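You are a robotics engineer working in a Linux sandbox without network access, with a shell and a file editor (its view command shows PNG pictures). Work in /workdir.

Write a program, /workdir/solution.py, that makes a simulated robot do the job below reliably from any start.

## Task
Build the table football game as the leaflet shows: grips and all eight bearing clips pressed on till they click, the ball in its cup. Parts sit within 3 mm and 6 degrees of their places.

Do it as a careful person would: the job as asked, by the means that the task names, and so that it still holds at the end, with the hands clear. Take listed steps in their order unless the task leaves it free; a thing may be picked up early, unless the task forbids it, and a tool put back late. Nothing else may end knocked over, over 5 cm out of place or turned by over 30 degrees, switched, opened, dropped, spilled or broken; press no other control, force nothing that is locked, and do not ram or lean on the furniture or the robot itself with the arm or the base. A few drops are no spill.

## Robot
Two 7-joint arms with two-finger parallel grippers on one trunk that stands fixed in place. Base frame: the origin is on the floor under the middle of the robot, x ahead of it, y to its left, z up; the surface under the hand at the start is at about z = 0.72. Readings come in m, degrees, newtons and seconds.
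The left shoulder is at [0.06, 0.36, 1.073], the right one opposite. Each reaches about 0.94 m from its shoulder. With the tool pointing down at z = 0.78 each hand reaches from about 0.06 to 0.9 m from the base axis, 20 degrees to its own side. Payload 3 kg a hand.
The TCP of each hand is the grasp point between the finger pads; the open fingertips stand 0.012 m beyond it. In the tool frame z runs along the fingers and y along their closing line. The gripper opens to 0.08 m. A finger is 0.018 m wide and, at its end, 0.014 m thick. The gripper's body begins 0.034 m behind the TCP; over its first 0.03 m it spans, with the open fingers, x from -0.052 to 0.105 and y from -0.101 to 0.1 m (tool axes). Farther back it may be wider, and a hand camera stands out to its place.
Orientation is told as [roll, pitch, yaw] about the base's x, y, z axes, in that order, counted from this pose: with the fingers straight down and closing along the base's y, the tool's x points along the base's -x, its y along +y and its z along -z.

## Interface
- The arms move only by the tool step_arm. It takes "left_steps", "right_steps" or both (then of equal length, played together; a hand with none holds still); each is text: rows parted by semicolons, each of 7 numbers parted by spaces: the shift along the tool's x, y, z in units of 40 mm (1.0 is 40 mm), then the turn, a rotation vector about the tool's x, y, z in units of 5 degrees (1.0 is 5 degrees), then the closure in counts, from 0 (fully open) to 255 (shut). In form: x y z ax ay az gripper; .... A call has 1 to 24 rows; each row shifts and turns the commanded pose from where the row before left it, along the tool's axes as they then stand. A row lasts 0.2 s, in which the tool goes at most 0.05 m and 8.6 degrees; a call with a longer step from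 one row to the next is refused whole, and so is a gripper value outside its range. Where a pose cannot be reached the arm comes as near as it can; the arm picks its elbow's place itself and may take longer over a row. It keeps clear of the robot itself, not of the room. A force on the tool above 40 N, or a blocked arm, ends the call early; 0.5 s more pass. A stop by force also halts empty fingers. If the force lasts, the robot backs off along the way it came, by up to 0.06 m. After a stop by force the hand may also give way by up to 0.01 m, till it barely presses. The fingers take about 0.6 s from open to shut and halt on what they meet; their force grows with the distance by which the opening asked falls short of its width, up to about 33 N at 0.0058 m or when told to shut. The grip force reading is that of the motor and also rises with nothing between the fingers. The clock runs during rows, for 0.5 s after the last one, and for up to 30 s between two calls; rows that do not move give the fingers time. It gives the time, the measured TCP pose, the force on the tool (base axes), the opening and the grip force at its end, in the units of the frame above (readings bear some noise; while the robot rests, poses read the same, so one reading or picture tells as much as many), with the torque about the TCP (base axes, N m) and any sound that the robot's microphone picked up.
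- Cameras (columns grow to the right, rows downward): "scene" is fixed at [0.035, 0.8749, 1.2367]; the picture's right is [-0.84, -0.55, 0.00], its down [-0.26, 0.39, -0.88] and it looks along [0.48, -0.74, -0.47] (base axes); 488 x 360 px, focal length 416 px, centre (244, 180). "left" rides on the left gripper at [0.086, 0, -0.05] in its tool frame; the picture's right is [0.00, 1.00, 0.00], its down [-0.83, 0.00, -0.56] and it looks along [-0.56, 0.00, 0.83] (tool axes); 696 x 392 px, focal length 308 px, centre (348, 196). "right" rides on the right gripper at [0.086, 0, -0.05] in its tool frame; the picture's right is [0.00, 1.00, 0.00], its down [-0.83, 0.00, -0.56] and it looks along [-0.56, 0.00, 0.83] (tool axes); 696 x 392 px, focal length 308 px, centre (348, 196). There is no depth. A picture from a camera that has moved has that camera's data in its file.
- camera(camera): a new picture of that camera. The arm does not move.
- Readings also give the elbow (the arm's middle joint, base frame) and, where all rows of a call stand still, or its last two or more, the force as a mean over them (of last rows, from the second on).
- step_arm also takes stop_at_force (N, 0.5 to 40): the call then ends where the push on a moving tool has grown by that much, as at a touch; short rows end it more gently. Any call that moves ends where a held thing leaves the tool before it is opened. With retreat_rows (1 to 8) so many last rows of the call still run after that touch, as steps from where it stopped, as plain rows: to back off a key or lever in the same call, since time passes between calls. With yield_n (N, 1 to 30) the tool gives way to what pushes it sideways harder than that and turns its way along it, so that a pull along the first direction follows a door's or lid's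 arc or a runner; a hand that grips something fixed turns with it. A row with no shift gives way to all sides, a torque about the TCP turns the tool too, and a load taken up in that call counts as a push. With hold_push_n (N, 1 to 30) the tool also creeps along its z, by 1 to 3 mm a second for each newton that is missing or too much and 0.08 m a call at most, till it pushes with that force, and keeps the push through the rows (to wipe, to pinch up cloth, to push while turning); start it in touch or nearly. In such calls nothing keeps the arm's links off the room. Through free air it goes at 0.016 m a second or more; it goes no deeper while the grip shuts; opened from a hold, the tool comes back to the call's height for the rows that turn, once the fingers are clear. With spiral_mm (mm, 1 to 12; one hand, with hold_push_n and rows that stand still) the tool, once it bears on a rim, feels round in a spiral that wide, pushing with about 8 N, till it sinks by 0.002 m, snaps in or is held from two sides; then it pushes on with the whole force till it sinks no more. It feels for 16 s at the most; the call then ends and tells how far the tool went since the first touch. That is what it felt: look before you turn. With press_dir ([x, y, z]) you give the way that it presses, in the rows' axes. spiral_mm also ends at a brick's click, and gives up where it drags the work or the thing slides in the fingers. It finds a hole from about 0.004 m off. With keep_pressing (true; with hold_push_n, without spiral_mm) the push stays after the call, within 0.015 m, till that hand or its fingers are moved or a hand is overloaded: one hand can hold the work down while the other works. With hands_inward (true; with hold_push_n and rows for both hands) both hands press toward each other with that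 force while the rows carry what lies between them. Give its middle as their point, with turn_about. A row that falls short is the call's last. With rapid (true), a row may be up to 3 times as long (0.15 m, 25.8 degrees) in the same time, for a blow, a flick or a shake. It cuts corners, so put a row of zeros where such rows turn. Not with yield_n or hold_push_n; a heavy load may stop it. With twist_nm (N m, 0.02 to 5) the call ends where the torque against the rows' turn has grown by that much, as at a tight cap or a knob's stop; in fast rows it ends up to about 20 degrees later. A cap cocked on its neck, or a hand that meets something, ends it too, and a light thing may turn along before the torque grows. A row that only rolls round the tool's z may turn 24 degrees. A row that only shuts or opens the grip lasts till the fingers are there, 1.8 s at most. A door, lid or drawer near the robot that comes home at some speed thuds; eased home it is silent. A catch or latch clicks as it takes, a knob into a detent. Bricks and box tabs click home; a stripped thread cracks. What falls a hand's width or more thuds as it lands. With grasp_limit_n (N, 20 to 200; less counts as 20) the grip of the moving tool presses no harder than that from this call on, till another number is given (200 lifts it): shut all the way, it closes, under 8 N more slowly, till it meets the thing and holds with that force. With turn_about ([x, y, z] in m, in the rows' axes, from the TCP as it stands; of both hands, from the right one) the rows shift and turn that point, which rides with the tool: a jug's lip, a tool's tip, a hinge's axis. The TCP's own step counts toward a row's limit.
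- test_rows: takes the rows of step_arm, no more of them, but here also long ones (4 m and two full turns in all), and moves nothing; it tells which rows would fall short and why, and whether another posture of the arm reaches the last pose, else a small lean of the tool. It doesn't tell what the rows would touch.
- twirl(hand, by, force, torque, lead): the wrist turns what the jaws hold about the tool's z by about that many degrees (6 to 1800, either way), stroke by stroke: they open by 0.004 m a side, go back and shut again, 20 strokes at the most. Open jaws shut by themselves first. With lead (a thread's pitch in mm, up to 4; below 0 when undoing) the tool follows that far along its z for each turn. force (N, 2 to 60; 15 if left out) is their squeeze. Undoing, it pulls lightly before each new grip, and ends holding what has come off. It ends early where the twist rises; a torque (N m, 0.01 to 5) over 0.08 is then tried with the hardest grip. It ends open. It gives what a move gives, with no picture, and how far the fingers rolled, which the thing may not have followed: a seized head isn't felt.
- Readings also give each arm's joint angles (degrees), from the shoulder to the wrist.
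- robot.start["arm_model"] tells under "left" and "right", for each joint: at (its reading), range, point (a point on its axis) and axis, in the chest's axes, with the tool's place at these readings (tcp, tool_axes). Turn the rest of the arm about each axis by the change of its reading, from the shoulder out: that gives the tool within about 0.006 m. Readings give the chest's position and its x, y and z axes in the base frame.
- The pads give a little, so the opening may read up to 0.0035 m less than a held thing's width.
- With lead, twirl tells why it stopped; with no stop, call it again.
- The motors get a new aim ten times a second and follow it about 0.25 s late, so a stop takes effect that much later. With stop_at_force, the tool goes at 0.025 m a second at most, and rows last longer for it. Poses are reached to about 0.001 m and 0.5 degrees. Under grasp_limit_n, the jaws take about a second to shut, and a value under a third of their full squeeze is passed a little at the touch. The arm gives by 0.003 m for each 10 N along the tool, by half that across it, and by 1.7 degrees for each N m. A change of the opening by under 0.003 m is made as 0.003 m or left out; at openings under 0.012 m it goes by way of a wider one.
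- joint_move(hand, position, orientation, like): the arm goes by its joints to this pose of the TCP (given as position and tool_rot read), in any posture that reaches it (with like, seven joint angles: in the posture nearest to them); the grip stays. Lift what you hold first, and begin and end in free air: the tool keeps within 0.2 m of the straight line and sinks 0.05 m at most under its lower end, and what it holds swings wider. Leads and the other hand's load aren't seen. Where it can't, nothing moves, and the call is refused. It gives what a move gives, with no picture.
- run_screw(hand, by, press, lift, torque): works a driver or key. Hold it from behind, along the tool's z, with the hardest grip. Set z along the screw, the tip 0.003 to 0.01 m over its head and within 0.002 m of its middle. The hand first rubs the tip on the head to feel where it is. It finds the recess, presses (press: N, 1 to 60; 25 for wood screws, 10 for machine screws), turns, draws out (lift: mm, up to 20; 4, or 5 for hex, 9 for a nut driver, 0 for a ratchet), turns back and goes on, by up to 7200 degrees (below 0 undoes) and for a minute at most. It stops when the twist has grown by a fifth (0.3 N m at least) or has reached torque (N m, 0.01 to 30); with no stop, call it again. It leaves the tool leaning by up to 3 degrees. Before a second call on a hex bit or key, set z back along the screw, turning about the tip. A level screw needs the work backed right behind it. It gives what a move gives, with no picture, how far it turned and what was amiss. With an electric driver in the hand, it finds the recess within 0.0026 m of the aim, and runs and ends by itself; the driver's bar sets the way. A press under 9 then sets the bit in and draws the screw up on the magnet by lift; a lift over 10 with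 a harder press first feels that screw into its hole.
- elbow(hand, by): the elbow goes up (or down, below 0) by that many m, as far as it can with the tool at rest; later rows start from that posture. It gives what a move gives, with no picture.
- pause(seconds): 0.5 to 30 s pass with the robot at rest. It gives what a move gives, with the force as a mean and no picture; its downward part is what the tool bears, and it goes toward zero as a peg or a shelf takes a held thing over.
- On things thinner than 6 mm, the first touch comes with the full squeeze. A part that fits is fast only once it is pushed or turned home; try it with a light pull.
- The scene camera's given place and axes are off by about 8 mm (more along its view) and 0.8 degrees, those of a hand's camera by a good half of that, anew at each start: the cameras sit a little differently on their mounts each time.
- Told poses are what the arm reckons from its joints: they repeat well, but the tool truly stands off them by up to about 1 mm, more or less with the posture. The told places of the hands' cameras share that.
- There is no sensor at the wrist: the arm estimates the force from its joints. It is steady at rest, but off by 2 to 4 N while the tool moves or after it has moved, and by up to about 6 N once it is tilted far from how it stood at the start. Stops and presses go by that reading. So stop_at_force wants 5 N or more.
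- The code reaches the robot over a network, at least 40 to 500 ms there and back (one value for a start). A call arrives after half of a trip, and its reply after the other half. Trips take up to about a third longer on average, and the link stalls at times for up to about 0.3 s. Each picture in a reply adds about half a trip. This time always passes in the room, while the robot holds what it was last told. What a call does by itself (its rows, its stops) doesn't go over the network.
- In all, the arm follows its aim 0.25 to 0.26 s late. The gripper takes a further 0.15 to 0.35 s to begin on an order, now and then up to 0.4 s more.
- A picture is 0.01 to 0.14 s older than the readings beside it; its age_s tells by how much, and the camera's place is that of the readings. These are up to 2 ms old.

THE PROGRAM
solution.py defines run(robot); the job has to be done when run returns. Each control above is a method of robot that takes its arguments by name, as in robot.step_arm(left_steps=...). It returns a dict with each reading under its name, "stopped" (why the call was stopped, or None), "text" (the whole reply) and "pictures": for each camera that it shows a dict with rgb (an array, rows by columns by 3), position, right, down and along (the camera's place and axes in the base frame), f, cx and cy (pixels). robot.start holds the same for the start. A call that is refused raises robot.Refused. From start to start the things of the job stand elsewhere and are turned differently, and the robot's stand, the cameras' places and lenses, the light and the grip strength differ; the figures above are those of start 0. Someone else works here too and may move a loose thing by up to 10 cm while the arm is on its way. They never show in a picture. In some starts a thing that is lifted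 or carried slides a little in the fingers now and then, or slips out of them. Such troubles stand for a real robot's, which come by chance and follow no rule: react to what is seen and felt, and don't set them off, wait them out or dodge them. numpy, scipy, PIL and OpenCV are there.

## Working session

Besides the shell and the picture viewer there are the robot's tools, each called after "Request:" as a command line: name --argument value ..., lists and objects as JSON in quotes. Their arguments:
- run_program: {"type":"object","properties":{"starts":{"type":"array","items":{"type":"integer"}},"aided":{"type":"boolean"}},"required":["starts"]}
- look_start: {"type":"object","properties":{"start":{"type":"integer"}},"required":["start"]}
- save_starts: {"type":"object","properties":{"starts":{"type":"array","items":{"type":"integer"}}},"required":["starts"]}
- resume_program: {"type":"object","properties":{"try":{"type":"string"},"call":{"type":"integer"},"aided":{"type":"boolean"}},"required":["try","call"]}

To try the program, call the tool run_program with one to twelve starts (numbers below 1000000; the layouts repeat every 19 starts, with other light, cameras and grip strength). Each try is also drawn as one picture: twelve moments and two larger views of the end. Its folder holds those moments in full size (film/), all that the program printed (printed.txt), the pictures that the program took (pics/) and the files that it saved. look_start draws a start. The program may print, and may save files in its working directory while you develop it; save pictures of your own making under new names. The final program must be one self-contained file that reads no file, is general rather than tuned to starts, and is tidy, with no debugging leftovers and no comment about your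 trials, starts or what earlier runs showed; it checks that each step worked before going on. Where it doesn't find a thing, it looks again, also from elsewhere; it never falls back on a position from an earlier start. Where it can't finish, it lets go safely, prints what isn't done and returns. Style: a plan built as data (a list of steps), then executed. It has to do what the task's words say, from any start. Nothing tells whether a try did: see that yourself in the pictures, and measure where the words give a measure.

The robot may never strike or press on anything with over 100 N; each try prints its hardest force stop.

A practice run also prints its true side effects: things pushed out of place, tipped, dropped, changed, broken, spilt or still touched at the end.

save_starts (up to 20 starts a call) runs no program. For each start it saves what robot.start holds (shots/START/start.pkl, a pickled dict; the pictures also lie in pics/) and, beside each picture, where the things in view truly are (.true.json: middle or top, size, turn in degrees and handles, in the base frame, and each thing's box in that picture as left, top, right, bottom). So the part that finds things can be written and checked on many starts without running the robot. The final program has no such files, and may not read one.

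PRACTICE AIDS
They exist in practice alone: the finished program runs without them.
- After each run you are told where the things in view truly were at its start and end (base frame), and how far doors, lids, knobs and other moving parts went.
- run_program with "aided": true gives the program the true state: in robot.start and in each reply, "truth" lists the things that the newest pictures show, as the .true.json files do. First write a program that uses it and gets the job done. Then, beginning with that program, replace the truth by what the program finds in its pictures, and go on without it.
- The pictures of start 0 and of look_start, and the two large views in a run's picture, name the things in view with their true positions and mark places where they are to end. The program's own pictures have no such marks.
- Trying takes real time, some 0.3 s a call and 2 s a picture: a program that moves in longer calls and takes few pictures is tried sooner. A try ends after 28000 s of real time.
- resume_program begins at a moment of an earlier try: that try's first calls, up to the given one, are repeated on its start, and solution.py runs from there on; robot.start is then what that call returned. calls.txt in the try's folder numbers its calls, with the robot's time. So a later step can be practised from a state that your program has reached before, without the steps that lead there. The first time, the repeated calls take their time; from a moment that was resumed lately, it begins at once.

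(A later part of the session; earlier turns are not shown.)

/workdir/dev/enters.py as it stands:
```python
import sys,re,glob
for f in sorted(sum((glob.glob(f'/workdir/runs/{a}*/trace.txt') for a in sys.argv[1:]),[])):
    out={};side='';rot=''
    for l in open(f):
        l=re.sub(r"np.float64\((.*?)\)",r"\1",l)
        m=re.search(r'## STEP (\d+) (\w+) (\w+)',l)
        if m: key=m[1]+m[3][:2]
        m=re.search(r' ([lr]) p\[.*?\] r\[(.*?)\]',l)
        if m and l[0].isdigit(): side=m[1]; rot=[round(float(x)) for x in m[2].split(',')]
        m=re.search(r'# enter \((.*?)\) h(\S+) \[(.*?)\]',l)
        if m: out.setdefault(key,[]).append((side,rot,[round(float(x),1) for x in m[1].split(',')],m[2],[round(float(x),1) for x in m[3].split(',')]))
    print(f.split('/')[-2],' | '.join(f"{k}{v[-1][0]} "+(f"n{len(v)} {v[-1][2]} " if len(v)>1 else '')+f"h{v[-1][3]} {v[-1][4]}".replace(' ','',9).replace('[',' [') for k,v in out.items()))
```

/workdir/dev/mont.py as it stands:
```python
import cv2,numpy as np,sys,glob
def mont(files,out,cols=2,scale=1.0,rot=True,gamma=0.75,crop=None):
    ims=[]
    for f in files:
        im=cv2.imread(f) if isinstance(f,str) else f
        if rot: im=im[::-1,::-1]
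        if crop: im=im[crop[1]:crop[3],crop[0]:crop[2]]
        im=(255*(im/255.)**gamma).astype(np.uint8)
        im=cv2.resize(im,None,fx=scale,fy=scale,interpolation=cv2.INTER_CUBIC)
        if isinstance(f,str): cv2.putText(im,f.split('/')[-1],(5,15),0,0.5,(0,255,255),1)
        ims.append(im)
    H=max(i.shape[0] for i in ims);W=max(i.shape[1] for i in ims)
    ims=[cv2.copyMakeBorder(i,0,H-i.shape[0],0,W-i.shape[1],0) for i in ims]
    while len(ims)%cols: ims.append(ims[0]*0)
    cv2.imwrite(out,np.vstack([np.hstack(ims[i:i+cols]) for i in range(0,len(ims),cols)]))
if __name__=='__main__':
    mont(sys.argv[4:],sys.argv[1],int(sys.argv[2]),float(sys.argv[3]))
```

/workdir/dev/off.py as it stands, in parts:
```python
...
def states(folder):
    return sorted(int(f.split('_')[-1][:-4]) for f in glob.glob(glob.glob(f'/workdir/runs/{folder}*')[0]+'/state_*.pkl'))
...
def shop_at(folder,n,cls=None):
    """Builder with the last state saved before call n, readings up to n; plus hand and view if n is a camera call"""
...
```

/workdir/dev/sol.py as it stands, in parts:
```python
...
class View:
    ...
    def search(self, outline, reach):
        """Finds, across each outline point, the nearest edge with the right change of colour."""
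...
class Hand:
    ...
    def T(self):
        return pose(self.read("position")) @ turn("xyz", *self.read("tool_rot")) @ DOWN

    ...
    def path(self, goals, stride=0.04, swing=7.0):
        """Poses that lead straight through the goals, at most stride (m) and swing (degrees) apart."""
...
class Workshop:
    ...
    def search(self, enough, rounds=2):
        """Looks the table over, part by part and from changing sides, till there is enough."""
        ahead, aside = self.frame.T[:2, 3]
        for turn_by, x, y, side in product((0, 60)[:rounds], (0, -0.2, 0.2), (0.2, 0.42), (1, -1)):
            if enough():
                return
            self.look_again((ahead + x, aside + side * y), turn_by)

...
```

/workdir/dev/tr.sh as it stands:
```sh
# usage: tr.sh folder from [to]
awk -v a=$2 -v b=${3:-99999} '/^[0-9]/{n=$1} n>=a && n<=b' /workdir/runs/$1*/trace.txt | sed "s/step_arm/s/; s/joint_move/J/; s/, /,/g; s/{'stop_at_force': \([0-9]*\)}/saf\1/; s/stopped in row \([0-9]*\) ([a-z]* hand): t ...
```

View /workdir/tmp/m.png

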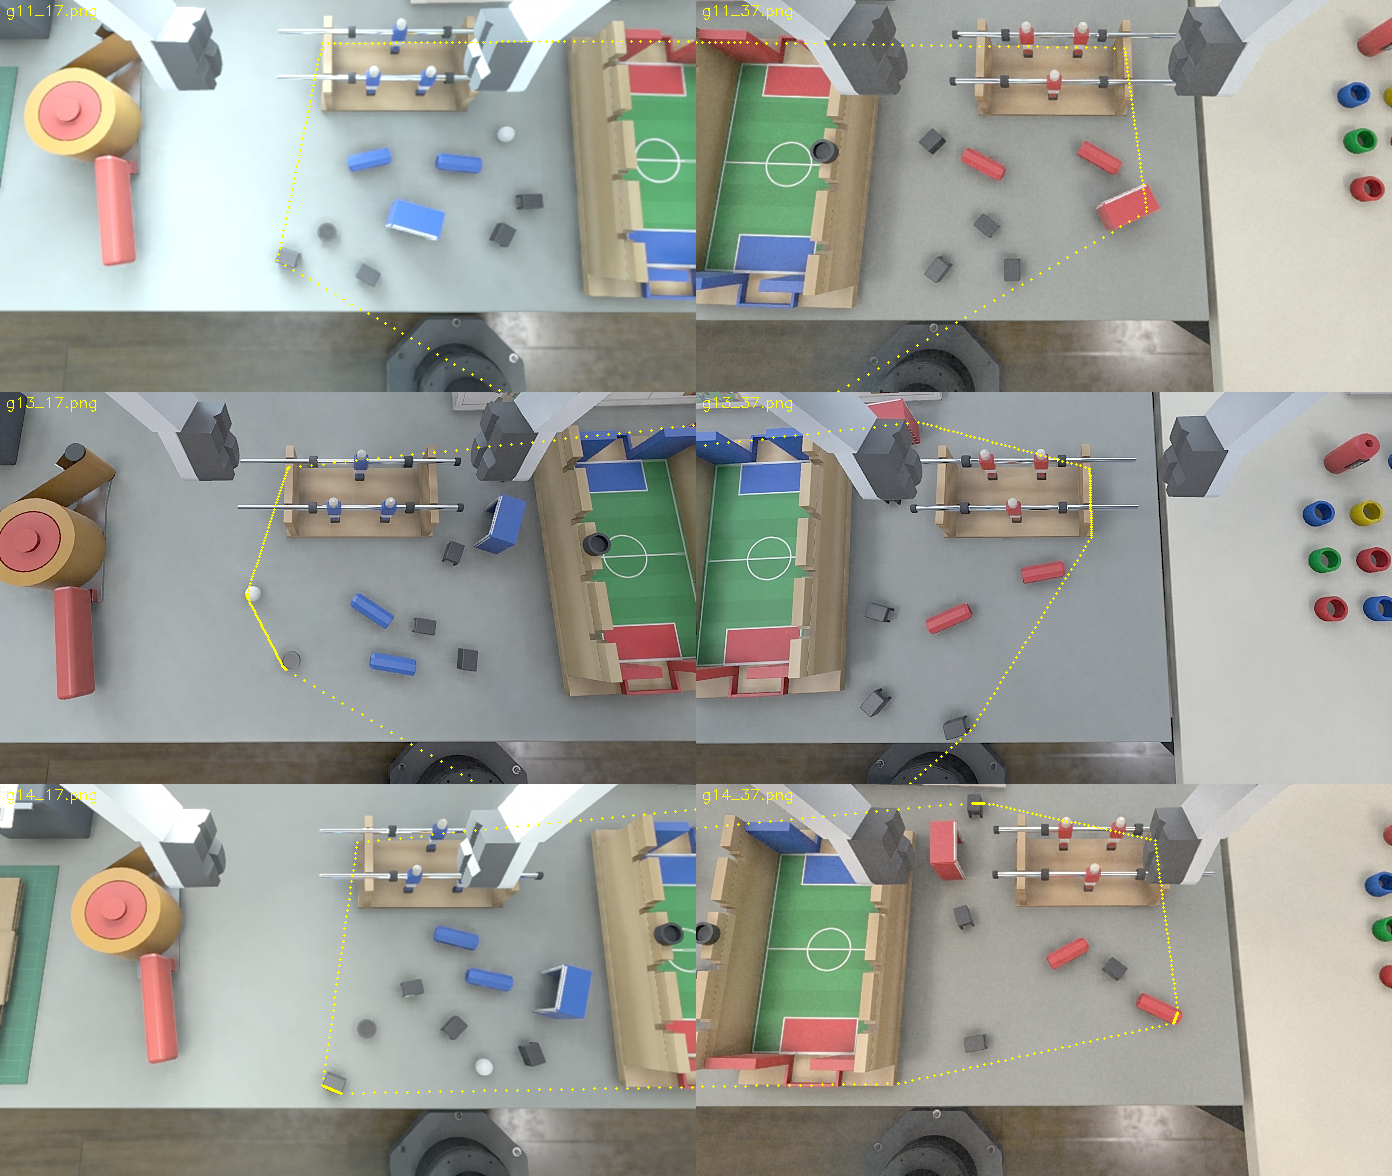

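```bash
cd /workdir; export OMP_NUM_THREADS=1 OPENBLAS_NUM_THREADS=1; cat > tmp/d7.py <<'E'
import sys; sys.path.insert(0,'/workdir/dev')
from off import *
import os
for f in sorted(glob.glob('/workdir/runs/02[01]_*')):
    f=os.path.basename(f); n=states(f)[0]
    shop,_,_=shop_at(f,n)
    print(f,n,[(t.kind,np.round(t.T[:2,3],2).tolist(),round(float(t.score),2)) for t in shop.things if t.kind in('rack',)],shop.ground[:,0].min().round(3))
E
python tmp/d7.py; cat dev/t_find.py; for s in 6 12; do echo == $s; grep -B3 -A1 "left the tool; the" runs/021_start$s/trace.txt | grep -v "^--" | cut -c1-150; done; sh dev/tr.sh 021_start14 104 114 150
```

```text
020_start1 120 [('rack', [0.67, 0.24], 0.83), ('rack', [0.67, -0.42], 0.78)] 0.377
020_start2 40 [('rack', [0.67, 0.3], 0.73), ('rack', [0.67, -0.37], 0.65)] 0.388
020_start3 40 [('rack', [0.67, 0.25], 0.73), ('rack', [0.67, -0.43], 0.67)] 0.388
020_start4 48 [('rack', [0.62, 0.35], 0.73), ('rack', [0.62, -0.32], 0.69)] 0.307
021_start10 136 [('rack', [0.62, 0.3], 0.86), ('rack', [0.62, -0.38], 0.72)] 0.307
021_start11 48 [('rack', [0.72, 0.3], 0.78), ('rack', [0.72, -0.37], 0.66), ('rack', [0.35, 0.04], 0.54)] 0.236
021_start12 80 [('rack', [0.57, 0.34], 0.72), ('rack', [0.57, -0.32], 0.76)] 0.272
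021_start13 96 [('rack', [0.72, 0.34], 0.59), ('rack', [0.72, -0.32], 0.78)] 0.222
021_start14 40 [('rack', [0.72, 0.24], 0.7), ('rack', [0.72, -0.42], 0.68)] 0.424
021_start15 56 [('rack', [0.57, 0.25], 0.48), ('rack', [0.57, -0.43], 0.79)] 0.304
021_start16 120 [('rack', [0.62, 0.3], 0.78), ('rack', [0.62, -0.37], 0.9)] 0.312
021_start5 40 [('rack', [0.62, 0.29], 0.67), ('rack', [0.62, -0.37], 0.71)] 0.37
021_start6 88 [('rack', [0.72, 0.4], 0.73), ('rack', [0.72, -0.28], 0.73)] 0.422
021_start7 88 [('rack', [0.72, 0.4], 0.73), ('rack', [0.72, -0.27], 0.7)] 0.433
021_start8 88 [('rack', [0.72, 0.35], 0.67), ('rack', [0.72, -0.33], 0.74)] 0.467
021_start9 40 [('rack', [0.77, 0.39], 0.62), ('rack', [0.77, -0.28], 0.67)] 0.474
import sys; sys.path.insert(0,'/workdir/dev')
from off import *
from multiprocessing import Pool
cv2.setNumThreads(1)
CAL=pickle.load(open('/workdir/tmp/cal.pkl','rb'))
KEY={'table football frame':'frame','keeper rod':'keeper','striker rod':'striker','red goal':'goal','blue goal':'goal','game ball':'ball','rod grip':'grip','bearing clip':'clip'}
def one(s):
    L=survey(s); vs=[view_of(e,CAL[s,e[0]][0]) for e in L]; t0=time.time()
    d=pickle.load(open(f'/workdir/shots/{s}/start.pkl','rb'))
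    v0=[view_of((side,d,d['pictures'][side],None),CAL[s,side][0]) for side in SIDES]
    known=[Thing('frame','',CAL[s,'left'][1])]
    known+=find_things(vs[:4],scene_of(known),{'rack'},vs[4:]+v0)
    lf=find_leaflet(vs+v0,scene_of(known)); known.append(lf)
    known+=find_things(vs[:4],scene_of(known),{'goal','grip','clip','ring','ball'},vs[4:]+v0)
    truth={(t['name'],tuple(t['centre'])):t for e in L for t in e[3]}
    rack=[k for k in known if k.kind=='rack']
    line=f'{s} {time.time()-t0:.0f}s clips{sum(k.kind=="clip" and k.score>0.65 and abs(k.T[1,3])<0.63 for k in known)}|'
    used=set(); lows=[]
    for t in truth.values():
        if t['name'] not in KEY or 'frame' in t['name']: continue
        c=[k for k in known if k.kind==KEY[t['name']] and np.linalg.norm(k.middle-t['centre'])<0.006]
        if not c: line+=f" MISS {t['name']}{t['centre'][:2]}"; continue
        k=c[0]; used.add(k); e=1000*np.linalg.norm(k.middle-t['centre'])
        a=(heading(k.T)-t['yaw']+90+180)%360-180
        if k.kind=='clip' and abs((a+90)%180-90)>6: line+=f' clipyaw{a:.0f}'
        if k.kind=='goal' and abs(a)>6: line+=f' goalyaw{a:.0f}/{abs(k.lead):.0f}'
        if k.kind=='grip' and k.T[1,1]*k.T[1,3]<0: line+=f' gripdir{abs(k.lead):.0f}'
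        if k.score<0.68 or e>4: line+=f' {k.kind}:{k.score:.2f}/{e:.1f}'
    line+=' | extra '+' '.join(f'{k.kind}:{k.score:.2f}'+(f'@{k.T[0,3]:.2f},{k.T[1,3]:.2f}' if k.score>0.55 and k.score<0.7 else '') for k in known if k not in used and k.kind not in('frame','leaflet','rack') and abs(k.T[1,3])<0.63 and (k.score<0.8 or k.kind not in ('clip','ring')))
    pickle.dump([(k.kind,k.team,k.T,k.score,k.lead) for k in known],open(f'/workdir/tmp/world{s}.pkl','wb'))
    return line
if __name__=='__main__':
    with Pool(2) as p:
        for l in p.imap(one,[int(a) for a in sys.argv[1:]] or range(19)): print(l)
== 6
   # load clip [0.62, 0.62, 0.62, 0.43, 0.41] 61 w18.6 [-0.4245, -0.5676, 0.0] 
293 step_arm  t524.3 l p[470.6, 324.9, 830.7] r[-0.1, 0.3, -74.0] F[0.3, 2.8, -0.9] w18.6 
294 step_arm  t525.2 l p[470.7, 324.9, 869.7] r[-0.1, 0.2, -74.1] F[0.7, 1.8, -1.7] w18.6 
295 joint_move  t527.3 l p[493.6, 239.6, 870.3] r[0.3, 0.3, -34.6] F[-0.5, 0.4, -0.8] w0.0 stopped (left hand): the held thing left the tool; the comm
   # TROUBLE press clip clip on the red keeper rod at the cup's wall the left arm was stopped: stopped (left hand): the held thing left the tool; the 
296 step_arm  t528.8 l p[493.6, 241.5, 870.8] r[0.3, 0.2, -34.5] F[2.5, 0.4, -0.9] w8.1 
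   # load clip [0.64, 0.65, 0.64, 0.15, 0.15] 59 w18.6 [-0.0468, 1.048, -0.0] true[-0.1, 0.1, 0.0] tilt0
477 step_arm  t772.7 r p[600.4, -395.9, 832.0] r[0.3, -0.1, 76.8] F[-0.6, -0.5, 0.1] w18.6 
478 step_arm  t773.5 r p[600.4, -396.3, 869.6] r[0.3, -0.1, 76.8] F[-0.4, 0.5, -0.6] w18.6 
479 joint_move  t775.6 r p[617.1, -259.8, 870.5] r[-0.2, 0.1, 49.1] F[-0.4, 1.7, 0.2] w0.0 stopped (right hand): the held thing left the tool; the com
   # TROUBLE press clip clip on the blue striker rod at the wall without the cup the right arm was stopped: stopped (right hand): the held thing left 
480 step_arm  t776.8 r p[616.6, -264.1, 869.9] r[-0.2, 0.1, 49.4] F[-0.3, 0.7, 0.4] w8.1 
== 12
105 step_arm  t204.3 l p[297.4, 207.4, 832.0] r[-0.1, 9.9, -75.3] F[0.3, -0.4, -2.6] w18.5 
   # set down clip [0.41, 0.39, 0.72] -135.0
106 step_arm  t205.1 l p[297.6, 208.5, 870.3] r[-0.1, 9.9, -75.3] F[0.2, -1.0, -1.1] w18.5 
107 joint_move  t206.9 l p[334.0, 216.6, 891.5] r[-0.1, 9.7, -47.8] F[0.6, -1.2, -0.9] w0.0 stopped (left hand): the held thing left the tool; the com
   # TROUBLE make room the left arm was stopped: stopped (left hand): the held thing left the tool; the commanded pose is now the measured one
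108 step_arm  t208.4 l p[333.6, 216.1, 891.8] r[0.0, 9.7, -47.9] F[0.6, -1.1, 0.0] w8.0 
104 s  t221.3 r p[738.3,-231.9,870.1] r[0.1,0.2,-86.8] F[-0.9,-0.6,-0.5] w57.4 
105 J  t223.7 r p[445.5,-80.0,870.2] r[-0.3,0.0,-0.6] F[-1.2,-0.4,-0.1] w57.4 
106 s  t225.2 r p[445.9,-79.9,862.7] r[-0.3,0.0,-0.7] F[-0.5,0.3,0.2] w57.4 
107 camera right
   # load goal [0.28,0.26,0.48,0.27,0.29] 67 w57.4 [-0.88,2.0,0.0] true[-3.7,0.1,0.8] tilt0
   # frame 0.85 622 [0.72,0.28,0.34,0.44,-2.77,-0.49]
108 s saf6 t228.6 r p[447.1,-80.0,836.6] r[0.1,-0.2,-0.6] F[-1.7,0.4,-0.4] w57.4 
109 s saf6 t231.3 r p[447.7,-79.8,818.9] r[0.1,-0.2,-0.6] F[-1.6,-0.4,-0.1] w4.6 stopped in row 10 (right hand): the held thing left the tool; the com
   # TROUBLE lower goal red goal the goal has slipped out
110 s  t233.0 r p[447.7,-79.7,818.9] r[0.1,-0.2,-0.6] F[-1.6,0.1,0.2] w12.9 
111 s saf15 t235.1 r p[447.3,-80.1,849.2] r[0.1,-0.2,-0.6] F[-1.5,0.6,-0.1] w12.9 
112 s  t236.9 r p[447.8,-80.1,870.1] r[0.2,-0.3,-0.7] F[-1.6,-0.3,-0.6] w80.2 
113 J  t239.9 r p[447.3,-93.3,933.8] r[0.2,19.2,89.9] F[-1.8,1.7,-1.5] w80.2 
114 s  t241.3 r p[447.4,-93.2,933.8] r[0.1,19.1,89.8] F[-1.7,1.6,-1.5] w80.2 
```

```bash
cd /workdir; grep -B14 "TROUBLE press grip" runs/021_start6/trace.txt | sed "s/step_arm/s/; s/joint_move/J/; s/, /,/g; s/{'stop_at_force': \([0-9]*\)}/saf\1/" | cut -c1-150 | head -16; echo; grep -B7 "TROUBLE press grip" runs/021_start10/trace.txt | sed "s/step_arm/s/; s/joint_move/J/; s/, /,/g; s/{'stop_at_force': \([0-9]*\)}/saf\1/" | cut -c1-150; echo; for s in 5 7 8 9 10 14 15 16; do echo -n "$s: "; grep "# rod\|STEP 2[1-4]" runs/021_start$s/trace.txt | awk '/STEP/{printf "| "} /# rod/{printf "%s,%s,%s ", $3,$5,$6}'; echo; done; python dev/enters.py 021 | sed 's/ \[[^]]*\] |/ |/g' | cut -c1-560
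```

```text
1058 s  t1566.5 l p[696.5,225.7,788.8] r[0.1,0.0,-90.7] F[3.1,2.7,1.9] w19.7 
1059 s  t1567.4 l p[696.5,223.6,789.1] r[0.1,0.0,-90.7] F[2.7,0.9,-0.4] w19.7 
1060 s  t1568.2 l p[696.3,222.6,789.0] r[0.1,0.0,-90.6] F[2.9,0.4,0.7] w19.7 
1061 s  t1569.0 l p[696.1,220.4,789.2] r[0.1,0.0,-90.7] F[3.1,0.9,0.1] w19.7 
1062 s  t1569.8 l p[696.5,219.5,789.3] r[0.1,0.0,-90.7] F[1.3,2.8,1.0] w19.7 
1063 s  t1570.6 l p[696.0,216.9,789.2] r[0.1,0.1,-90.7] F[0.8,1.4,-0.3] w19.7 
1064 s  t1571.4 l p[696.1,216.7,789.1] r[0.1,0.0,-90.6] F[2.3,3.1,0.8] w19.7 
1065 s  t1572.2 l p[696.1,214.4,789.4] r[0.1,0.1,-90.7] F[2.2,3.2,-0.4] w19.7 
1066 s  t1573.0 l p[696.1,214.3,789.3] r[0.2,0.0,-90.6] F[2.4,5.1,0.8] w19.7 
1067 s  t1573.8 l p[695.8,212.0,789.5] r[0.2,0.0,-90.6] F[4.7,2.8,0.8] w19.7 
1068 s  t1574.6 l p[695.9,210.2,789.5] r[0.1,0.1,-90.7] F[5.1,3.1,1.2] w19.7 
   # pressed False 3N 17.5mm
1069 s  t1575.8 l p[697.0,221.9,787.9] r[0.1,0.0,-90.7] F[3.0,1.5,1.8] w19.7 
1070 s  t1577.0 r p[695.0,-80.0,826.0] r[-0.1,0.3,89.1] F[-0.1,1.5,0.6] w0.0 
   # TROUBLE press grip blue grip on the blue keeper rod the right hand fell short by 14 mm (None)
1071 s saf15 t1579.3 l p[696.1,221.6,830.4] r[0.0,0.6,-90.7] F[0.3,-0.3,-5.9] w19.7 

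717 camera left
   # load grip [0.91,0.91,0.91,0.16,0.19] 127 w19.4 [-0.2706,-0.1414,-0.1367] true[0.6,0.6,-0.1] tilt90
718 J  t1073.1 r p[652.0,-210.4,870.0] r[0.0,0.1,92.4] F[2.1,1.7,1.7] w0.0 
719 s  t1074.5 r p[651.3,-210.6,826.3] r[0.0,0.0,92.2] F[1.4,1.0,1.8] w0.0 
720 s saf6 t1076.7 r p[651.5,-211.6,784.3] r[0.0,0.0,92.2] F[2.6,1.8,0.8] w0.0 
721 s saf6 t1077.6 r p[651.1,-204.4,784.6] r[0.0,0.0,92.2] F[-0.4,1.1,1.6] w0.0 
722 s saf6 t1079.7 l p[639.8,111.0,802.1] r[0.0,-19.8,92.0] F[0.2,-0.7,2.9] w19.4 stopped in row 3 (left hand): the force on the tool changed by as mu
   # TROUBLE press grip blue grip on the blue keeper rod the grip met something

5: | 0.82,-3.6mm,15.3deg 0.89,0.4mm,2.2deg | 0.86,-0.6mm,12.1deg 0.73,0.1mm,-0.1deg | 0.79,-2.9mm,-0.4deg 0.80,0.5mm,-0.1deg | 0.79,-2.8mm,15.7deg 0.83,-0.0mm,1.9deg 
7: | 0.86,-0.8mm,-15.3deg 0.84,-0.8mm,2.8deg | 0.87,-1.8mm,0.1deg 0.87,-0.1mm,0.4deg | 0.85,-1.7mm,-5.7deg 0.88,-0.3mm,-0.0deg | 0.83,-1.7mm,15.3deg 0.72,-0.3mm,9.5deg 0.74,-0.1mm,-3.2deg 
8: | 0.86,-0.9mm,-4.2deg 0.77,0.2mm,7.9deg 0.86,0.2mm,-2.4deg | 0.78,-2.2mm,3.9deg 0.79,-0.1mm,0.4deg | 0.79,0.1mm,0.0deg | 0.76,-2.1mm,13.4deg 0.81,-0.3mm,2.0deg 
9: | 0.86,-1.9mm,-15.3deg 0.83,0.1mm,3.2deg | 0.85,-3.2mm,1.2deg 0.85,-0.2mm,-0.0deg | 0.84,-1.3mm,0.3deg | 0.84,-2.7mm,15.4deg 0.85,-0.5mm,1.7deg 
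10: | 0.70,-1.7mm,-15.5deg 0.82,0.4mm,2.8deg | 0.77,0.4mm,-1.0deg | 0.79,-3.0mm,-6.1deg 0.85,-0.6mm,1.3deg | 0.84,-4.1mm,-15.1deg 0.85,-0.5mm,3.9deg 
14: | 0.77,-2.0mm,-15.3deg 0.86,0.3mm,3.1deg | 0.83,-0.5mm,-0.8deg | 0.89,-2.3mm,3.7deg 0.85,0.5mm,1.0deg | 0.86,-1.0mm,15.5deg 0.77,-0.7mm,-0.3deg 
15: | 0.83,-2.8mm,-15.2deg 0.80,-0.7mm,2.8deg | 0.84,0.2mm,5.9deg 0.76,-0.7mm,0.3deg | 0.80,-3.3mm,0.2deg 0.79,-0.0mm,1.3deg | 0.84,-2.5mm,15.3deg 0.83,-0.0mm,1.8deg 
16: | 0.85,-1.0mm,-15.3deg 0.84,-0.4mm,2.9deg | 0.86,-2.5mm,-0.1deg 0.87,-0.4mm,-0.1deg | 0.84,-3.8mm,-5.6deg 0.77,-0.5mm,-1.4deg | 0.68,0.1mm,-15.1deg 0.78,0.1mm,2.9deg 
021_start10 2gor n2 [-0.4, 0.0] h0.5 | 3gol n2 [-0.4, 0.0] h0.8 | 5ror h0.5 | 6ror h0.7 | 7rol h0.7 | 8rol h0.2 | 9clr h1.3 | 10clr n2 [0.0, 0.9] h1.8 | 11cll h2.3 | 12cll h3.3 | 13clr h2.6 | 14clr h3.5 | 15cll n5 [-1.5, 0.0] h0.5 | 16cll h1.7 | 17grr n2 [1.1, 0.0] h1.5 | 18grr n2 [1.1, 0.0] h-1.6 | 19grl n2 [1.1, 0.0] h9.5 | 20grl h0.5 | 25bal h0.1 [-0.1,-0.6]
021_start11 2gor n2 [1.3, 1.0] h0.2 | 3gol n2 [1.3, 1.0] h-1.4 | 5ror h-0.8 | 6ror h0.3 | 7rol h-2.0 | 8rol h0.6 | 9clr h1.1 | 10clr h2.1 | 11clr n4 [1.5, 0.0] h1.7 | 12cll h2.0 | 13cll h2.0 | 14cll h2.0 | 17grl h-0.8 | 18grl h1.9 | 19grr h-0.8 | 20grr h-1.0 [-0.2,-0.2]
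021_start12 2gol n4 [-0.4, -1.0] h2.3 | 3gor n3 [1.3, -1.0] h-0.4 | 5ror h-0.3 | 6ror h-0.6 | 7rol h1.3 | 8rol h0.3 | 9clr h1.5 | 10clr h3.6 | 11clr n5 [-1.5, 0.0] h1.4 | 12clr h1.6 | 13cll h0.4 | 14cll h2.5 | 15cll h1.3 | 16clr n34 [-1.5, -1.8] h10.1 | 17grl n2 [1.1, 0.0] h2.8 | 18grl h0.3 | 19grr h1.4 | 20grr h1.0 | 25bal h0.0 [0.0,-0.7]
021_start13 2gor h0.3 | 3gol n4 [2.6, 0.0] h0.1 | 5ror h0.2 | 6ror h0.4 | 7rol h0.6 | 8rol h0.5 | 9cll h2.1 | 10cll n8 [-1.5, 0.9] h2.1 | 11cll n12 [2.9, 0.0] h1.8 | 12cll n12 [2.9, 0.0] h2.0 | 13clr h2.1 | 14clr h2.0 | 17grr h-1.3 | 18grr h0.9 | 19grl h-0.9 | 20grl h-1.1 | 25bal h0.6 [-0.3,-0.2]
021_start14 3gor n3 [-0.4, 1.0] h-0.2 | 5ror h0.3 | 6ror h0.6 | 7rol h0.5 | 8rol h1.0 | 9cll n6 [1.5, 0.9] h3.7 | 10cll h2.5 | 11clr n2 [0.0, 0.9] h1.6 | 12cll h2.4 | 13clr h0.3 | 14clr h1.5 | 15clr h1.5 | 16cll n17 [-1.5, -1.8] h11.1 | 17grr h-1.0 | 18grr n2 [1.1, 0.0] h4.2 | 19grl h-0.1 | 20grl h0.5 | 25bal h1.3 [-0.6,0.1]
021_start15 2gor h0.5 | 3gol h0.1 | 5ror h0.1 | 6ror h-0.3 | 7rol h0.7 | 8rol h0.6 | 9clr h2.0 | 10cll h1.7 | 11cll n8 [-1.5, 0.9] h1.7 | 12clr n5 [-1.5, 0.0] h1.7 | 13clr n2 [0.0, 0.9] h1.7 | 14clr n4 [1.5, 0.0] h2.2 | 15clr h1.6 | 16clr h1.7 | 17grr n5 [-1.1, 0.0] h-1.7 | 18grr h0.9 | 19grl h-0.2 | 20grl h1.5 | 25bal h-0.6 [0.3,-0.1]
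021_start16 2gor n2 [-0.4, 0.0] h0.1 | 3gol n3 [-0.4, 1.0] h0.2 | 5ror h0.3 | 6ror h-0.2 | 7rol h1.4 | 8rol h1.5 | 9cll n4 [1.5, 0.0] h2.2 | 10cll h3.1 | 11clr h1.8 | 12clr h1.6 | 13clr n3 [0.0, -0.9] h2.1 | 14clr n3 [0.0, -0.9] h0.8 | 15cll h1.6 | 16cll h1.1 | 17grr h1.1 | 18grr h4.6 | 19grl h1.0 | 20grl h0.1 | 25bal h-0.2 [-0.1,0.6]
021_start5 2gor n2 [-0.4, 0.0] h-1.1 | 3gol n5 [-0.4, 0.0] h1.2 | 5ror h0.7 | 6ror h1.5 | 7rol h0.4 | 8rol h-2.7 | 9clr h4.5 | 10cll h1.7 | 11clr h2.2 | 12cll h1.6 | 13clr n5 [-1.5, 0.0] h3.4 | 14clr h2.4 | 15clr h2.2 | 16clr h2.2 | 17grr n6 [-0.6, -1.0] h-5.2 | 18grr n2 [1.1, 0.0] h-0.6 | 19grl h-0.5 | 20grl h0.8 | 25bal h-0.2 [0.6,-0.6]
021_start6 2gor n2 [-0.4, 0.0] h0.3 | 3gol n3 [-1.2, 0.0] h0.6 | 5ror h0.4 | 6ror h1.0 | 7rol h0.2 | 8rol h-0.0 | 9cll h1.7 | 10clr h2.0 | 11cll n5 [-1.5, 0.0] h-0.1 | 12cll n5 [-1.5, 0.0] h3.1 | 13clr n3 [0.0, -0.9] h3.7 | 14clr h1.2 | 15clr n34 [-1.5, -1.8] h10.4 | 16clr n34 [-1.5, -1.8] h10.9 | 17grr h-0.2 | 18grr n2 [1.1, 0.0] h3.7 | 19grl h0.1 | 20grl n6 [-0.6, -1.0] h5.8 [-0.4,-2.2]
021_start7 2gor n2 [-0.4, 0.0] h0.5 | 3gol n2 [-0.4, 0.0] h0.2 | 5ror h0.9 | 6ror h0.3 | 7rol h0.4 | 8rol h-0.2 | 9cll h2.0 | 10cll h2.0 | 11cll h1.5 | 12cll h2.0 | 13clr n5 [-1.5, 0.0] h2.1 | 14clr h2.2 | 15clr n2 [0.0, 0.9] h1.9 | 16clr n8 [-1.5, 0.9] h2.4 | 17grr h-0.7 | 18grr n2 [1.1, 0.0] h-0.1 | 19grl h-0.1 | 20grl h-0.9 | 25bal h0.1 [0.1,0.9]
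021_start8 2gor n3 [-1.2, 0.0] h0.5 | 3gol n7 [-0.4, -1.8] h0.3 | 5ror h0.6 | 6ror h0.7 | 7rol h1.0 | 8rol h0.3 | 9cll n4 [1.5, 0.0] h2.8 | 10cll n4 [1.5, 0.0] h1.5 | 11cll h2.3 | 12cll n4 [1.5, 0.0] h2.1 | 13clr n5 [-1.5, 0.0] h2.5 | 14clr n5 [-1.5, 0.0] h2.2 | 15clr h2.1 | 16clr h2.7 | 17grr n2 [1.1, 0.0] h1.2 | 18grr n2 [1.1, 0.0] h-0.7 | 19grl h-0.0 | 20grl h0.3 | 25bal h0.1 [0.1,0.0]
021_start9 2gor h-1.0 | 3gol n3 [1.3, -1.0] h0.7 | 5ror h1.2 | 6ror h0.9 | 7rol h0.7 | 8rol h0.3 | 9cll h2.3 | 10cll n5 [-1.5, 0.0] h-1.0 | 11cll n5 [-1.5, 0.0] h5.3 | 12cll n17 [-1.5, -1.8] h2.2 | 13clr h2.6 | 14clr h1.6 | 15clr h1.8 | 16cll n5 [-1.5, 0.0] h1.5 | 17grr h-0.4 | 18grr h-0.9 | 19grl h-1.8 | 20grl h-2.2 | 25bal h0.2 [-0.1,0.6]
```

```bash
cd /workdir; cat > dev/bias.py <<'E'
import sys,re,glob,numpy as np
for f in sorted(sum((glob.glob(f'/workdir/runs/{a}*/trace.txt') for a in sys.argv[1:]),[])):
    E={'l':[],'r':[]}; first=False; cal={}
    for l in open(f):
        m=re.search(r' ([lr]) p\[.*?\] r\[(.*?)\]',l)
        if m and l[0].isdigit(): side=m[1]; rot=[float(x) for x in m[2].split(',')]
        m=re.search(r'# calibrated (\w+) (\d) \[(.*?)\] .* (\S+)$',l)
        if m: cal[m[1][0]]=f"{m[2]}v {np.round([float(x) for x in m[3].split(',')],1).tolist()} w{float(m[4]):.1f}"
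        if '# take' in l: first=True
        m=re.search(r'# load clip .* true\[(.*?)\] tilt0',l)
        if m and first:
            v=np.array([float(x) for x in m[1].split(',')]); a=np.radians(rot[2]); c,s=np.cos(a),np.sin(a)
            E[side].append([-(c*v[0]+s*v[1]),-s*v[0]+c*v[1],rot[1]])
        if '# load' in l: first=False
    for s in 'lr':
        e=np.array(E[s]).reshape(-1,3); print(f.split('/')[-2][4:],s,cal.get(s),'x',e[:,0].round(1).tolist(),'y %.1f'%e[:,1].mean() if len(e) else '')
E
python dev/bias.py 021 | sed 's/, /,/g'; sh dev/tr.sh 021_start6 1035 1057 140 | grep -v "^   #" | head -24
```

```text
start10 l 4v [-0.7,0.3,5.0,4.6,5.2,-2.0] w1.9 x [0.0,-0.3,-1.7,1.6] y -0.1
start10 r 4v [-5.4,-0.6,3.1,-1.6,-1.4,2.0] w1.9 x [-1.2,-0.8,-0.3] y -0.2
start11 l 4v [-1.4,-0.9,1.0,6.3,-2.0,0.7] w1.1 x [-1.3] y -0.1
start11 r 4v [-1.5,2.6,9.0,1.3,-6.6,-6.1] w1.8 x [0.2,0.4,0.6,-0.9] y 0.2
start12 l 4v [1.3,-3.1,1.0,7.6,4.0,-0.4] w0.8 x [0.2,-0.6] y 0.1
start12 r 4v [-2.3,-1.9,-3.9,-1.2,-6.4,4.2] w1.1 x [0.1,1.9,0.9,0.8,0.0,-1.1,0.3] y -0.2
start13 l 4v [3.1,-3.8,-3.0,-5.2,-2.8,4.6] w2.6 x [1.6] y 0.4
start13 r 4v [-1.3,3.5,-0.6,5.6,6.5,5.7] w1.3 x [0.4,-0.4,0.0,0.7,-0.5] y -0.1
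start14 l 4v [-2.2,0.4,-2.9,-7.1,0.4,0.8] w3.5 x [] 
start14 r 4v [-5.5,-0.6,-4.7,-2.2,-0.3,-0.3] w1.9 x [0.3,-0.0,-0.0,-0.1,-0.0,-0.3] y 0.2
start15 l 4v [4.4,-1.7,0.3,0.1,4.1,-2.8] w1.5 x [] 
start15 r 4v [2.5,-0.6,3.1,-0.8,8.0,-15.1] w3.1 x [-0.8,-0.4,-0.1,-0.2,0.7] y -0.0
start16 l 4v [1.4,-1.0,-6.1,5.4,3.7,-1.1] w2.1 x [] 
start16 r 4v [8.7,-1.3,-7.5,6.8,-5.6,6.7] w1.2 x [-0.5,0.6,0.1,-0.8] y 0.1
start5 l 4v [-0.9,1.9,-3.2,11.8,-2.0,-10.6] w1.9 x [] 
start5 r 4v [4.5,-0.8,-7.5,-4.3,-5.4,-10.8] w1.6 x [-2.5,-0.7,-0.3,-1.0,-0.8] y -0.4
start6 l 4v [4.8,2.2,-8.9,6.8,1.9,1.8] w1.7 x [] 
start6 r 4v [1.8,-0.2,-4.9,0.5,-0.2,7.4] w1.8 x [-3.9,0.4,0.4,-0.1,-0.3] y 0.2
start7 l 4v [0.1,-6.1,-3.0,-2.7,9.3,-3.6] w2.1 x [0.9] y -0.5
start7 r 4v [-2.2,-0.3,-6.0,1.8,2.2,3.3] w1.6 x [-0.2,-0.3,-2.0,0.1,-1.6,-1.1] y 0.2
start8 l 4v [1.6,-1.5,-0.9,-1.6,11.0,0.8] w1.5 x [-0.5] y -0.2
start8 r 4v [4.2,0.7,-1.5,2.4,-5.6,-5.1] w1.4 x [-0.1,-4.4,-0.1,-1.0,-1.1,-0.4] y -0.2
start9 l 4v [1.1,2.9,-0.2,6.8,3.9,-1.0] w1.1 x [0.6,1.2,-2.0] y -0.0
start9 r 4v [5.6,-6.4,-1.8,0.4,1.3,-1.7] w1.5 x [0.2,-0.1,-0.6,-0.2] y -0.1
1035 J  t1535.2 r p[693.4,-70.5,869.4] r[-0.1,0.3,89.4] F[-0.5,0.9,1.7] w0.0 
1036 s  t1536.6 r p[693.4,-70.4,827.0] r[-0.2,0.2,89.3] F[-1.1,1.4,0.3] w0.0 
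1037 s saf6 t1538.8 r p[693.4,-70.7,785.6] r[-0.1,0.2,89.3] F[-0.5,1.5,1.5] w0.0 
1038 s saf6 t1539.7 r p[693.5,-63.6,784.9] r[-0.1,0.2,89.3] F[0.3,0.6,0.8] w0.0 
1039 s saf6 t1542.0 l p[697.1,254.0,787.5] r[0.0,0.0,-90.4] F[1.9,-0.8,1.2] w19.7 
1040 s saf6 t1542.8 l p[697.0,254.0,787.3] r[0.0,0.0,-90.4] F[2.1,-0.8,1.3] w19.7 
1041 s saf6 t1544.9 l p[697.5,245.8,786.9] r[0.0,0.0,-90.5] F[0.4,1.1,-2.9] w19.7 TOUCH7
1042 s  t1545.9 l p[696.5,250.9,788.0] r[0.0,0.0,-90.4] F[0.2,-0.2,-0.7] w19.7 
1043 s saf6 t1546.8 l p[698.2,251.1,787.8] r[0.1,0.0,-90.5] F[2.6,1.0,-2.0] w19.7 
1044 s saf6 t1549.2 l p[698.3,241.8,787.0] r[0.0,0.2,-90.3] F[3.4,-0.3,-1.6] w19.7 TOUCH9
1045 s  t1550.2 l p[697.7,247.0,786.7] r[0.0,0.2,-90.8] F[1.4,0.6,-1.3] w19.7 
1046 s saf6 t1551.0 l p[698.0,246.8,785.6] r[0.0,0.2,-90.8] F[0.9,0.4,0.2] w19.7 
1047 s saf6 t1553.1 l p[697.7,238.8,786.0] r[0.0,0.2,-90.8] F[3.3,1.2,-0.4] w19.7 TOUCH7
1048 s  t1554.0 l p[697.9,243.9,785.8] r[0.0,0.2,-90.8] F[1.9,0.1,-2.7] w19.7 
1049 s saf6 t1554.9 l p[696.3,244.7,786.9] r[0.0,0.2,-90.8] F[1.9,2.2,-2.8] w19.7 
1050 s saf6 t1557.1 l p[697.0,235.7,786.4] r[0.0,0.2,-90.8] F[2.0,0.5,0.8] w19.7 TOUCH7
1051 s  t1558.2 l p[695.6,240.7,786.0] r[0.0,0.2,-90.8] F[3.2,0.4,-0.5] w19.7 
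1052 s saf6 t1559.0 l p[696.2,240.7,787.6] r[0.0,0.2,-90.8] F[4.0,0.5,-0.2] w19.7 
1053 s saf6 t1560.9 l p[695.9,234.1,787.2] r[0.0,0.2,-90.8] F[3.6,1.3,-2.1] w19.7 TOUCH6
1054 s  t1561.8 l p[696.0,239.3,787.4] r[0.0,0.2,-90.8] F[2.2,0.4,0.3] w19.7 
1055 s saf6 t1562.6 l p[696.3,239.0,788.2] r[0.0,0.2,-90.8] F[1.9,0.6,-0.4] w19.7 
1056 s saf6 t1564.8 l p[696.4,227.7,789.3] r[0.0,0.2,-90.7] F[3.6,-0.3,0.0] w19.7 TOUCH8
1057 s  t1565.8 l p[696.3,226.8,789.2] r[0.1,0.1,-90.7] F[3.3,1.7,1.4] w19.7 
```

```bash
cd /workdir; python - <<'E'
import re,glob,cv2,numpy as np
out=[]
for s in (8,6,5,9,12,7,10):
    f=f'/workdir/runs/021_start{s}'; first=False
    for l in open(f+'/trace.txt'):
        if l[0].isdigit():
            n=int(l.split()[0])
        if '# inspect clip' in l: ni=n; li=l
        if '# take' in l: first=True; lt=l
        m=re.search(r'# load clip .* true\[(.*?)\] tilt0',l)
        if m and first:
            v=np.array([float(x) for x in m[1].split(',')])
            if np.hypot(*v[:2])>1.85: out.append((f,ni,n)); print(s,ni,n,v,lt.strip()[-42:],li.strip()[:70])
        if '# load' in l: first=False
rows=[]
for f,a,b in out[:6]:
    A=cv2.imread(f'{f}/v{a:03d}_clip.jpg'); B=cv2.imread(f'{f}/v{b:03d}_load.jpg')
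    rows.append(np.vstack([cv2.resize(A[260:510,570:820],(375,375),interpolation=cv2.INTER_CUBIC),cv2.resize(B[0:300,545:845],(375,375))]))
cv2.imwrite('/workdir/tmp/m.png',np.hstack(rows[:4]))
E
```

```text
8 108 112 [ 1.2 -4.3  0. ]  0.72] grasp [-0.48, 0.2, 21.88] 1.905 -22 # inspect clip 0.82 0 [1.26, -1.0, -0.0, -0.0, -0.0, -11.39]
6 129 133 [ 0.7 -3.8  0. ]  0.72] grasp [-0.2, -1.01, 17.85] 1.74 -11 # inspect clip 0.84 0 [0.96, 0.71, -0.0, -0.0, 0.0, 6.7]
5 81 85 [ 2.5  0.6 -0. ] , 0.72] grasp [0.48, -0.2, 16.88] 1.28 -22 # inspect clip 0.77 0 [-0.65, 2.48, -0.0, -0.0, 0.0, -18.62]
9 474 478 [0.3 2.  0. ] 621, 0.72] grasp [-0.52, 0.0, 17.38] 0.4 0 # inspect clip 0.62 0 [-0.06, -0.67, -0.0, 0.0, 0.0, 25.89]
12 153 157 [ 1.1 -1.7 -0. ] 0.72] grasp [-7.63, 1.48, 17.42] 1.915 -11 # inspect clip 0.87 0 [0.21, 0.34, -0.0, -0.0, 0.0, -1.31]
7 432 436 [ 1.4  1.4 -0. ] .1708, 0.72] grasp [-0.0, 0.0, 16.0] 0.0 0 # inspect clip 0.86 0 [-0.3723, -0.2154, 0.0, -0.0, 0.0, 0.9805]
```

View /workdir/tmp/m.png

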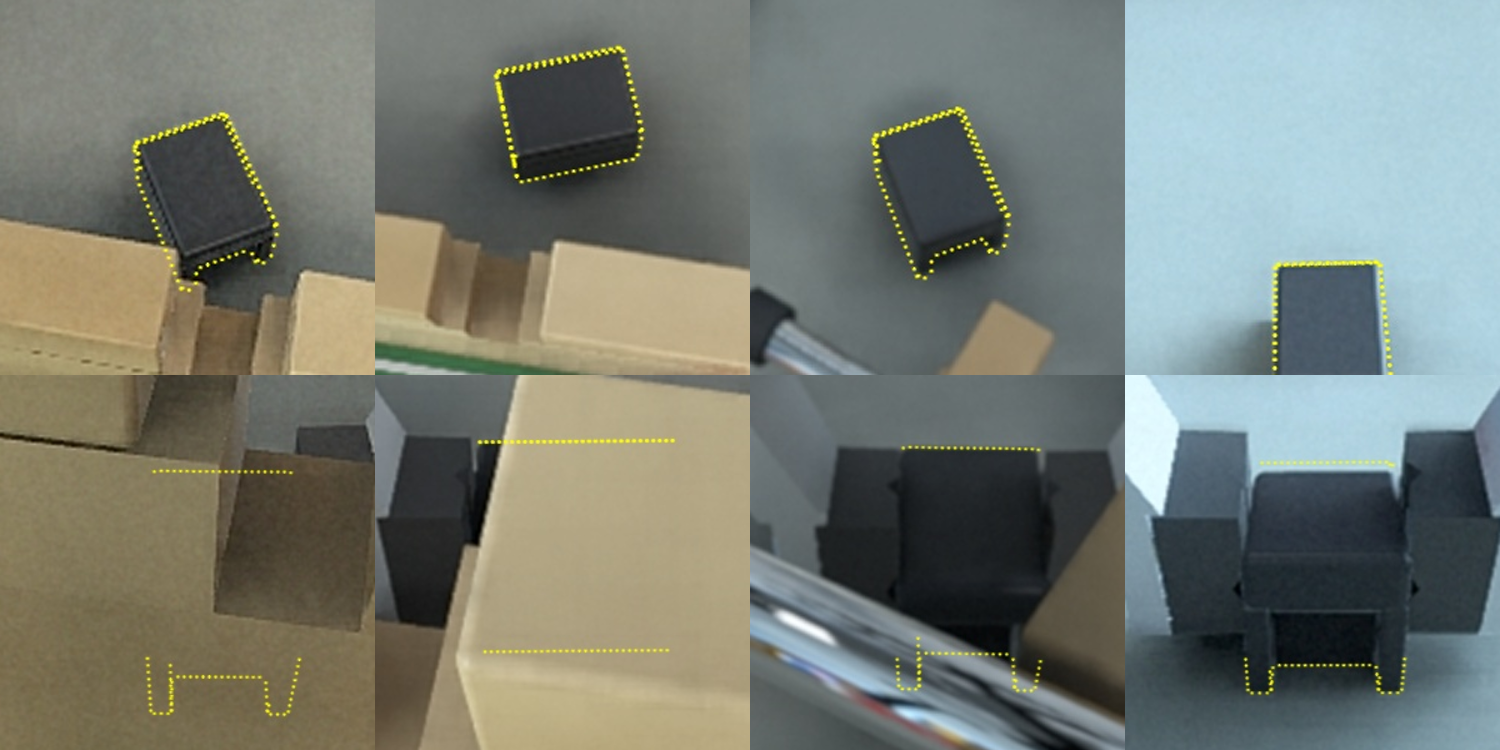

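```bash
cd /workdir; sh dev/tr.sh 021_start14 95 104 150; ls runs/021_start14/v1[01]*; python - <<'E'
import cv2,numpy as np
f='/workdir/runs/021_start14/'
import glob
fs=[glob.glob(f+p)[0] for p in('v102_load*','v107_load*','v115_*','v118_*') if glob.glob(f+p)]
ims=[cv2.resize(cv2.imread(x),None,fx=.5,fy=.5,interpolation=cv2.INTER_AREA) for x in fs]
while len(ims)<4: ims.append(0*ims[0])
cv2.imwrite('/workdir/tmp/m.png',np.vstack([np.hstack(ims[:2]),np.hstack(ims[2:])]))
E
```

```text
95 s  t202.1 r p[519.5,-389.5,869.8] r[-0.1,0.1,90.0] F[-0.3,0.9,-0.2] w80.2 
96 J  t207.7 r p[737.7,-229.5,870.4] r[0.1,0.2,-86.8] F[-1.4,1.6,0.5] w80.2 
97 s  t209.4 r p[737.6,-229.6,826.9] r[0.1,0.2,-86.8] F[-1.7,0.6,-0.1] w80.2 
98 camera right
   # inspect goal 0.75 5146 [2.27,0.51,0.0,-0.0,-0.0,0.73]
99 s  t212.4 r p[738.2,-231.8,827.1] r[0.1,0.2,-86.8] F[-1.5,-0.1,0.3] w69.9 
100 s saf7 t215.6 r p[738.1,-232.4,767.3] r[0.1,0.2,-86.8] F[-1.2,-1.1,0.2] w69.9 
101 s  t217.6 r p[738.0,-232.3,767.3] r[0.1,0.2,-86.8] F[-1.2,-0.8,0.1] w57.4 
102 camera right
   # load goal [0.81,0.82,0.76,0.45,0.0] 14 w57.4 [-0.4671,-0.2201,0.0] true[-0.5,4.0,0.2] tilt0
103 s  t220.2 r p[737.6,-232.6,862.5] r[0.0,0.2,-86.8] F[-1.0,0.8,-1.4] w57.4 
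104 s  t221.3 r p[738.3,-231.9,870.1] r[0.1,0.2,-86.8] F[-0.9,-0.6,-0.5] w57.4 
runs/021_start14/v1000_clip.jpg
runs/021_start14/v1004_load.jpg
runs/021_start14/v1009_frame.jpg
runs/021_start14/v1009_load.jpg
runs/021_start14/v1021_seated.jpg
runs/021_start14/v1025_clip.jpg
runs/021_start14/v102_load.jpg
runs/021_start14/v1037_again.jpg
runs/021_start14/v1040_clip.jpg
runs/021_start14/v1044_load.jpg
runs/021_start14/v1049_frame.jpg
runs/021_start14/v1049_load.jpg
runs/021_start14/v1062_seated.jpg
runs/021_start14/v1068_clip.jpg
runs/021_start14/v1072_load.jpg
runs/021_start14/v1077_frame.jpg
runs/021_start14/v1077_load.jpg
runs/021_start14/v107_frame.jpg
runs/021_start14/v107_load.jpg
runs/021_start14/v1137_clip.jpg
runs/021_start14/v1146_again.jpg
runs/021_start14/v1149_clip.jpg
runs/021_start14/v1156_again.jpg
runs/021_start14/v1159_clip.jpg
runs/021_start14/v1166_again.jpg
runs/021_start14/v1174_again.jpg
runs/021_start14/v1182_again.jpg
runs/021_start14/v1185_clip.jpg
runs/021_start14/v118_again.jpg
runs/021_start14/v1192_again.jpg
runs/021_start14/v1195_clip.jpg
```

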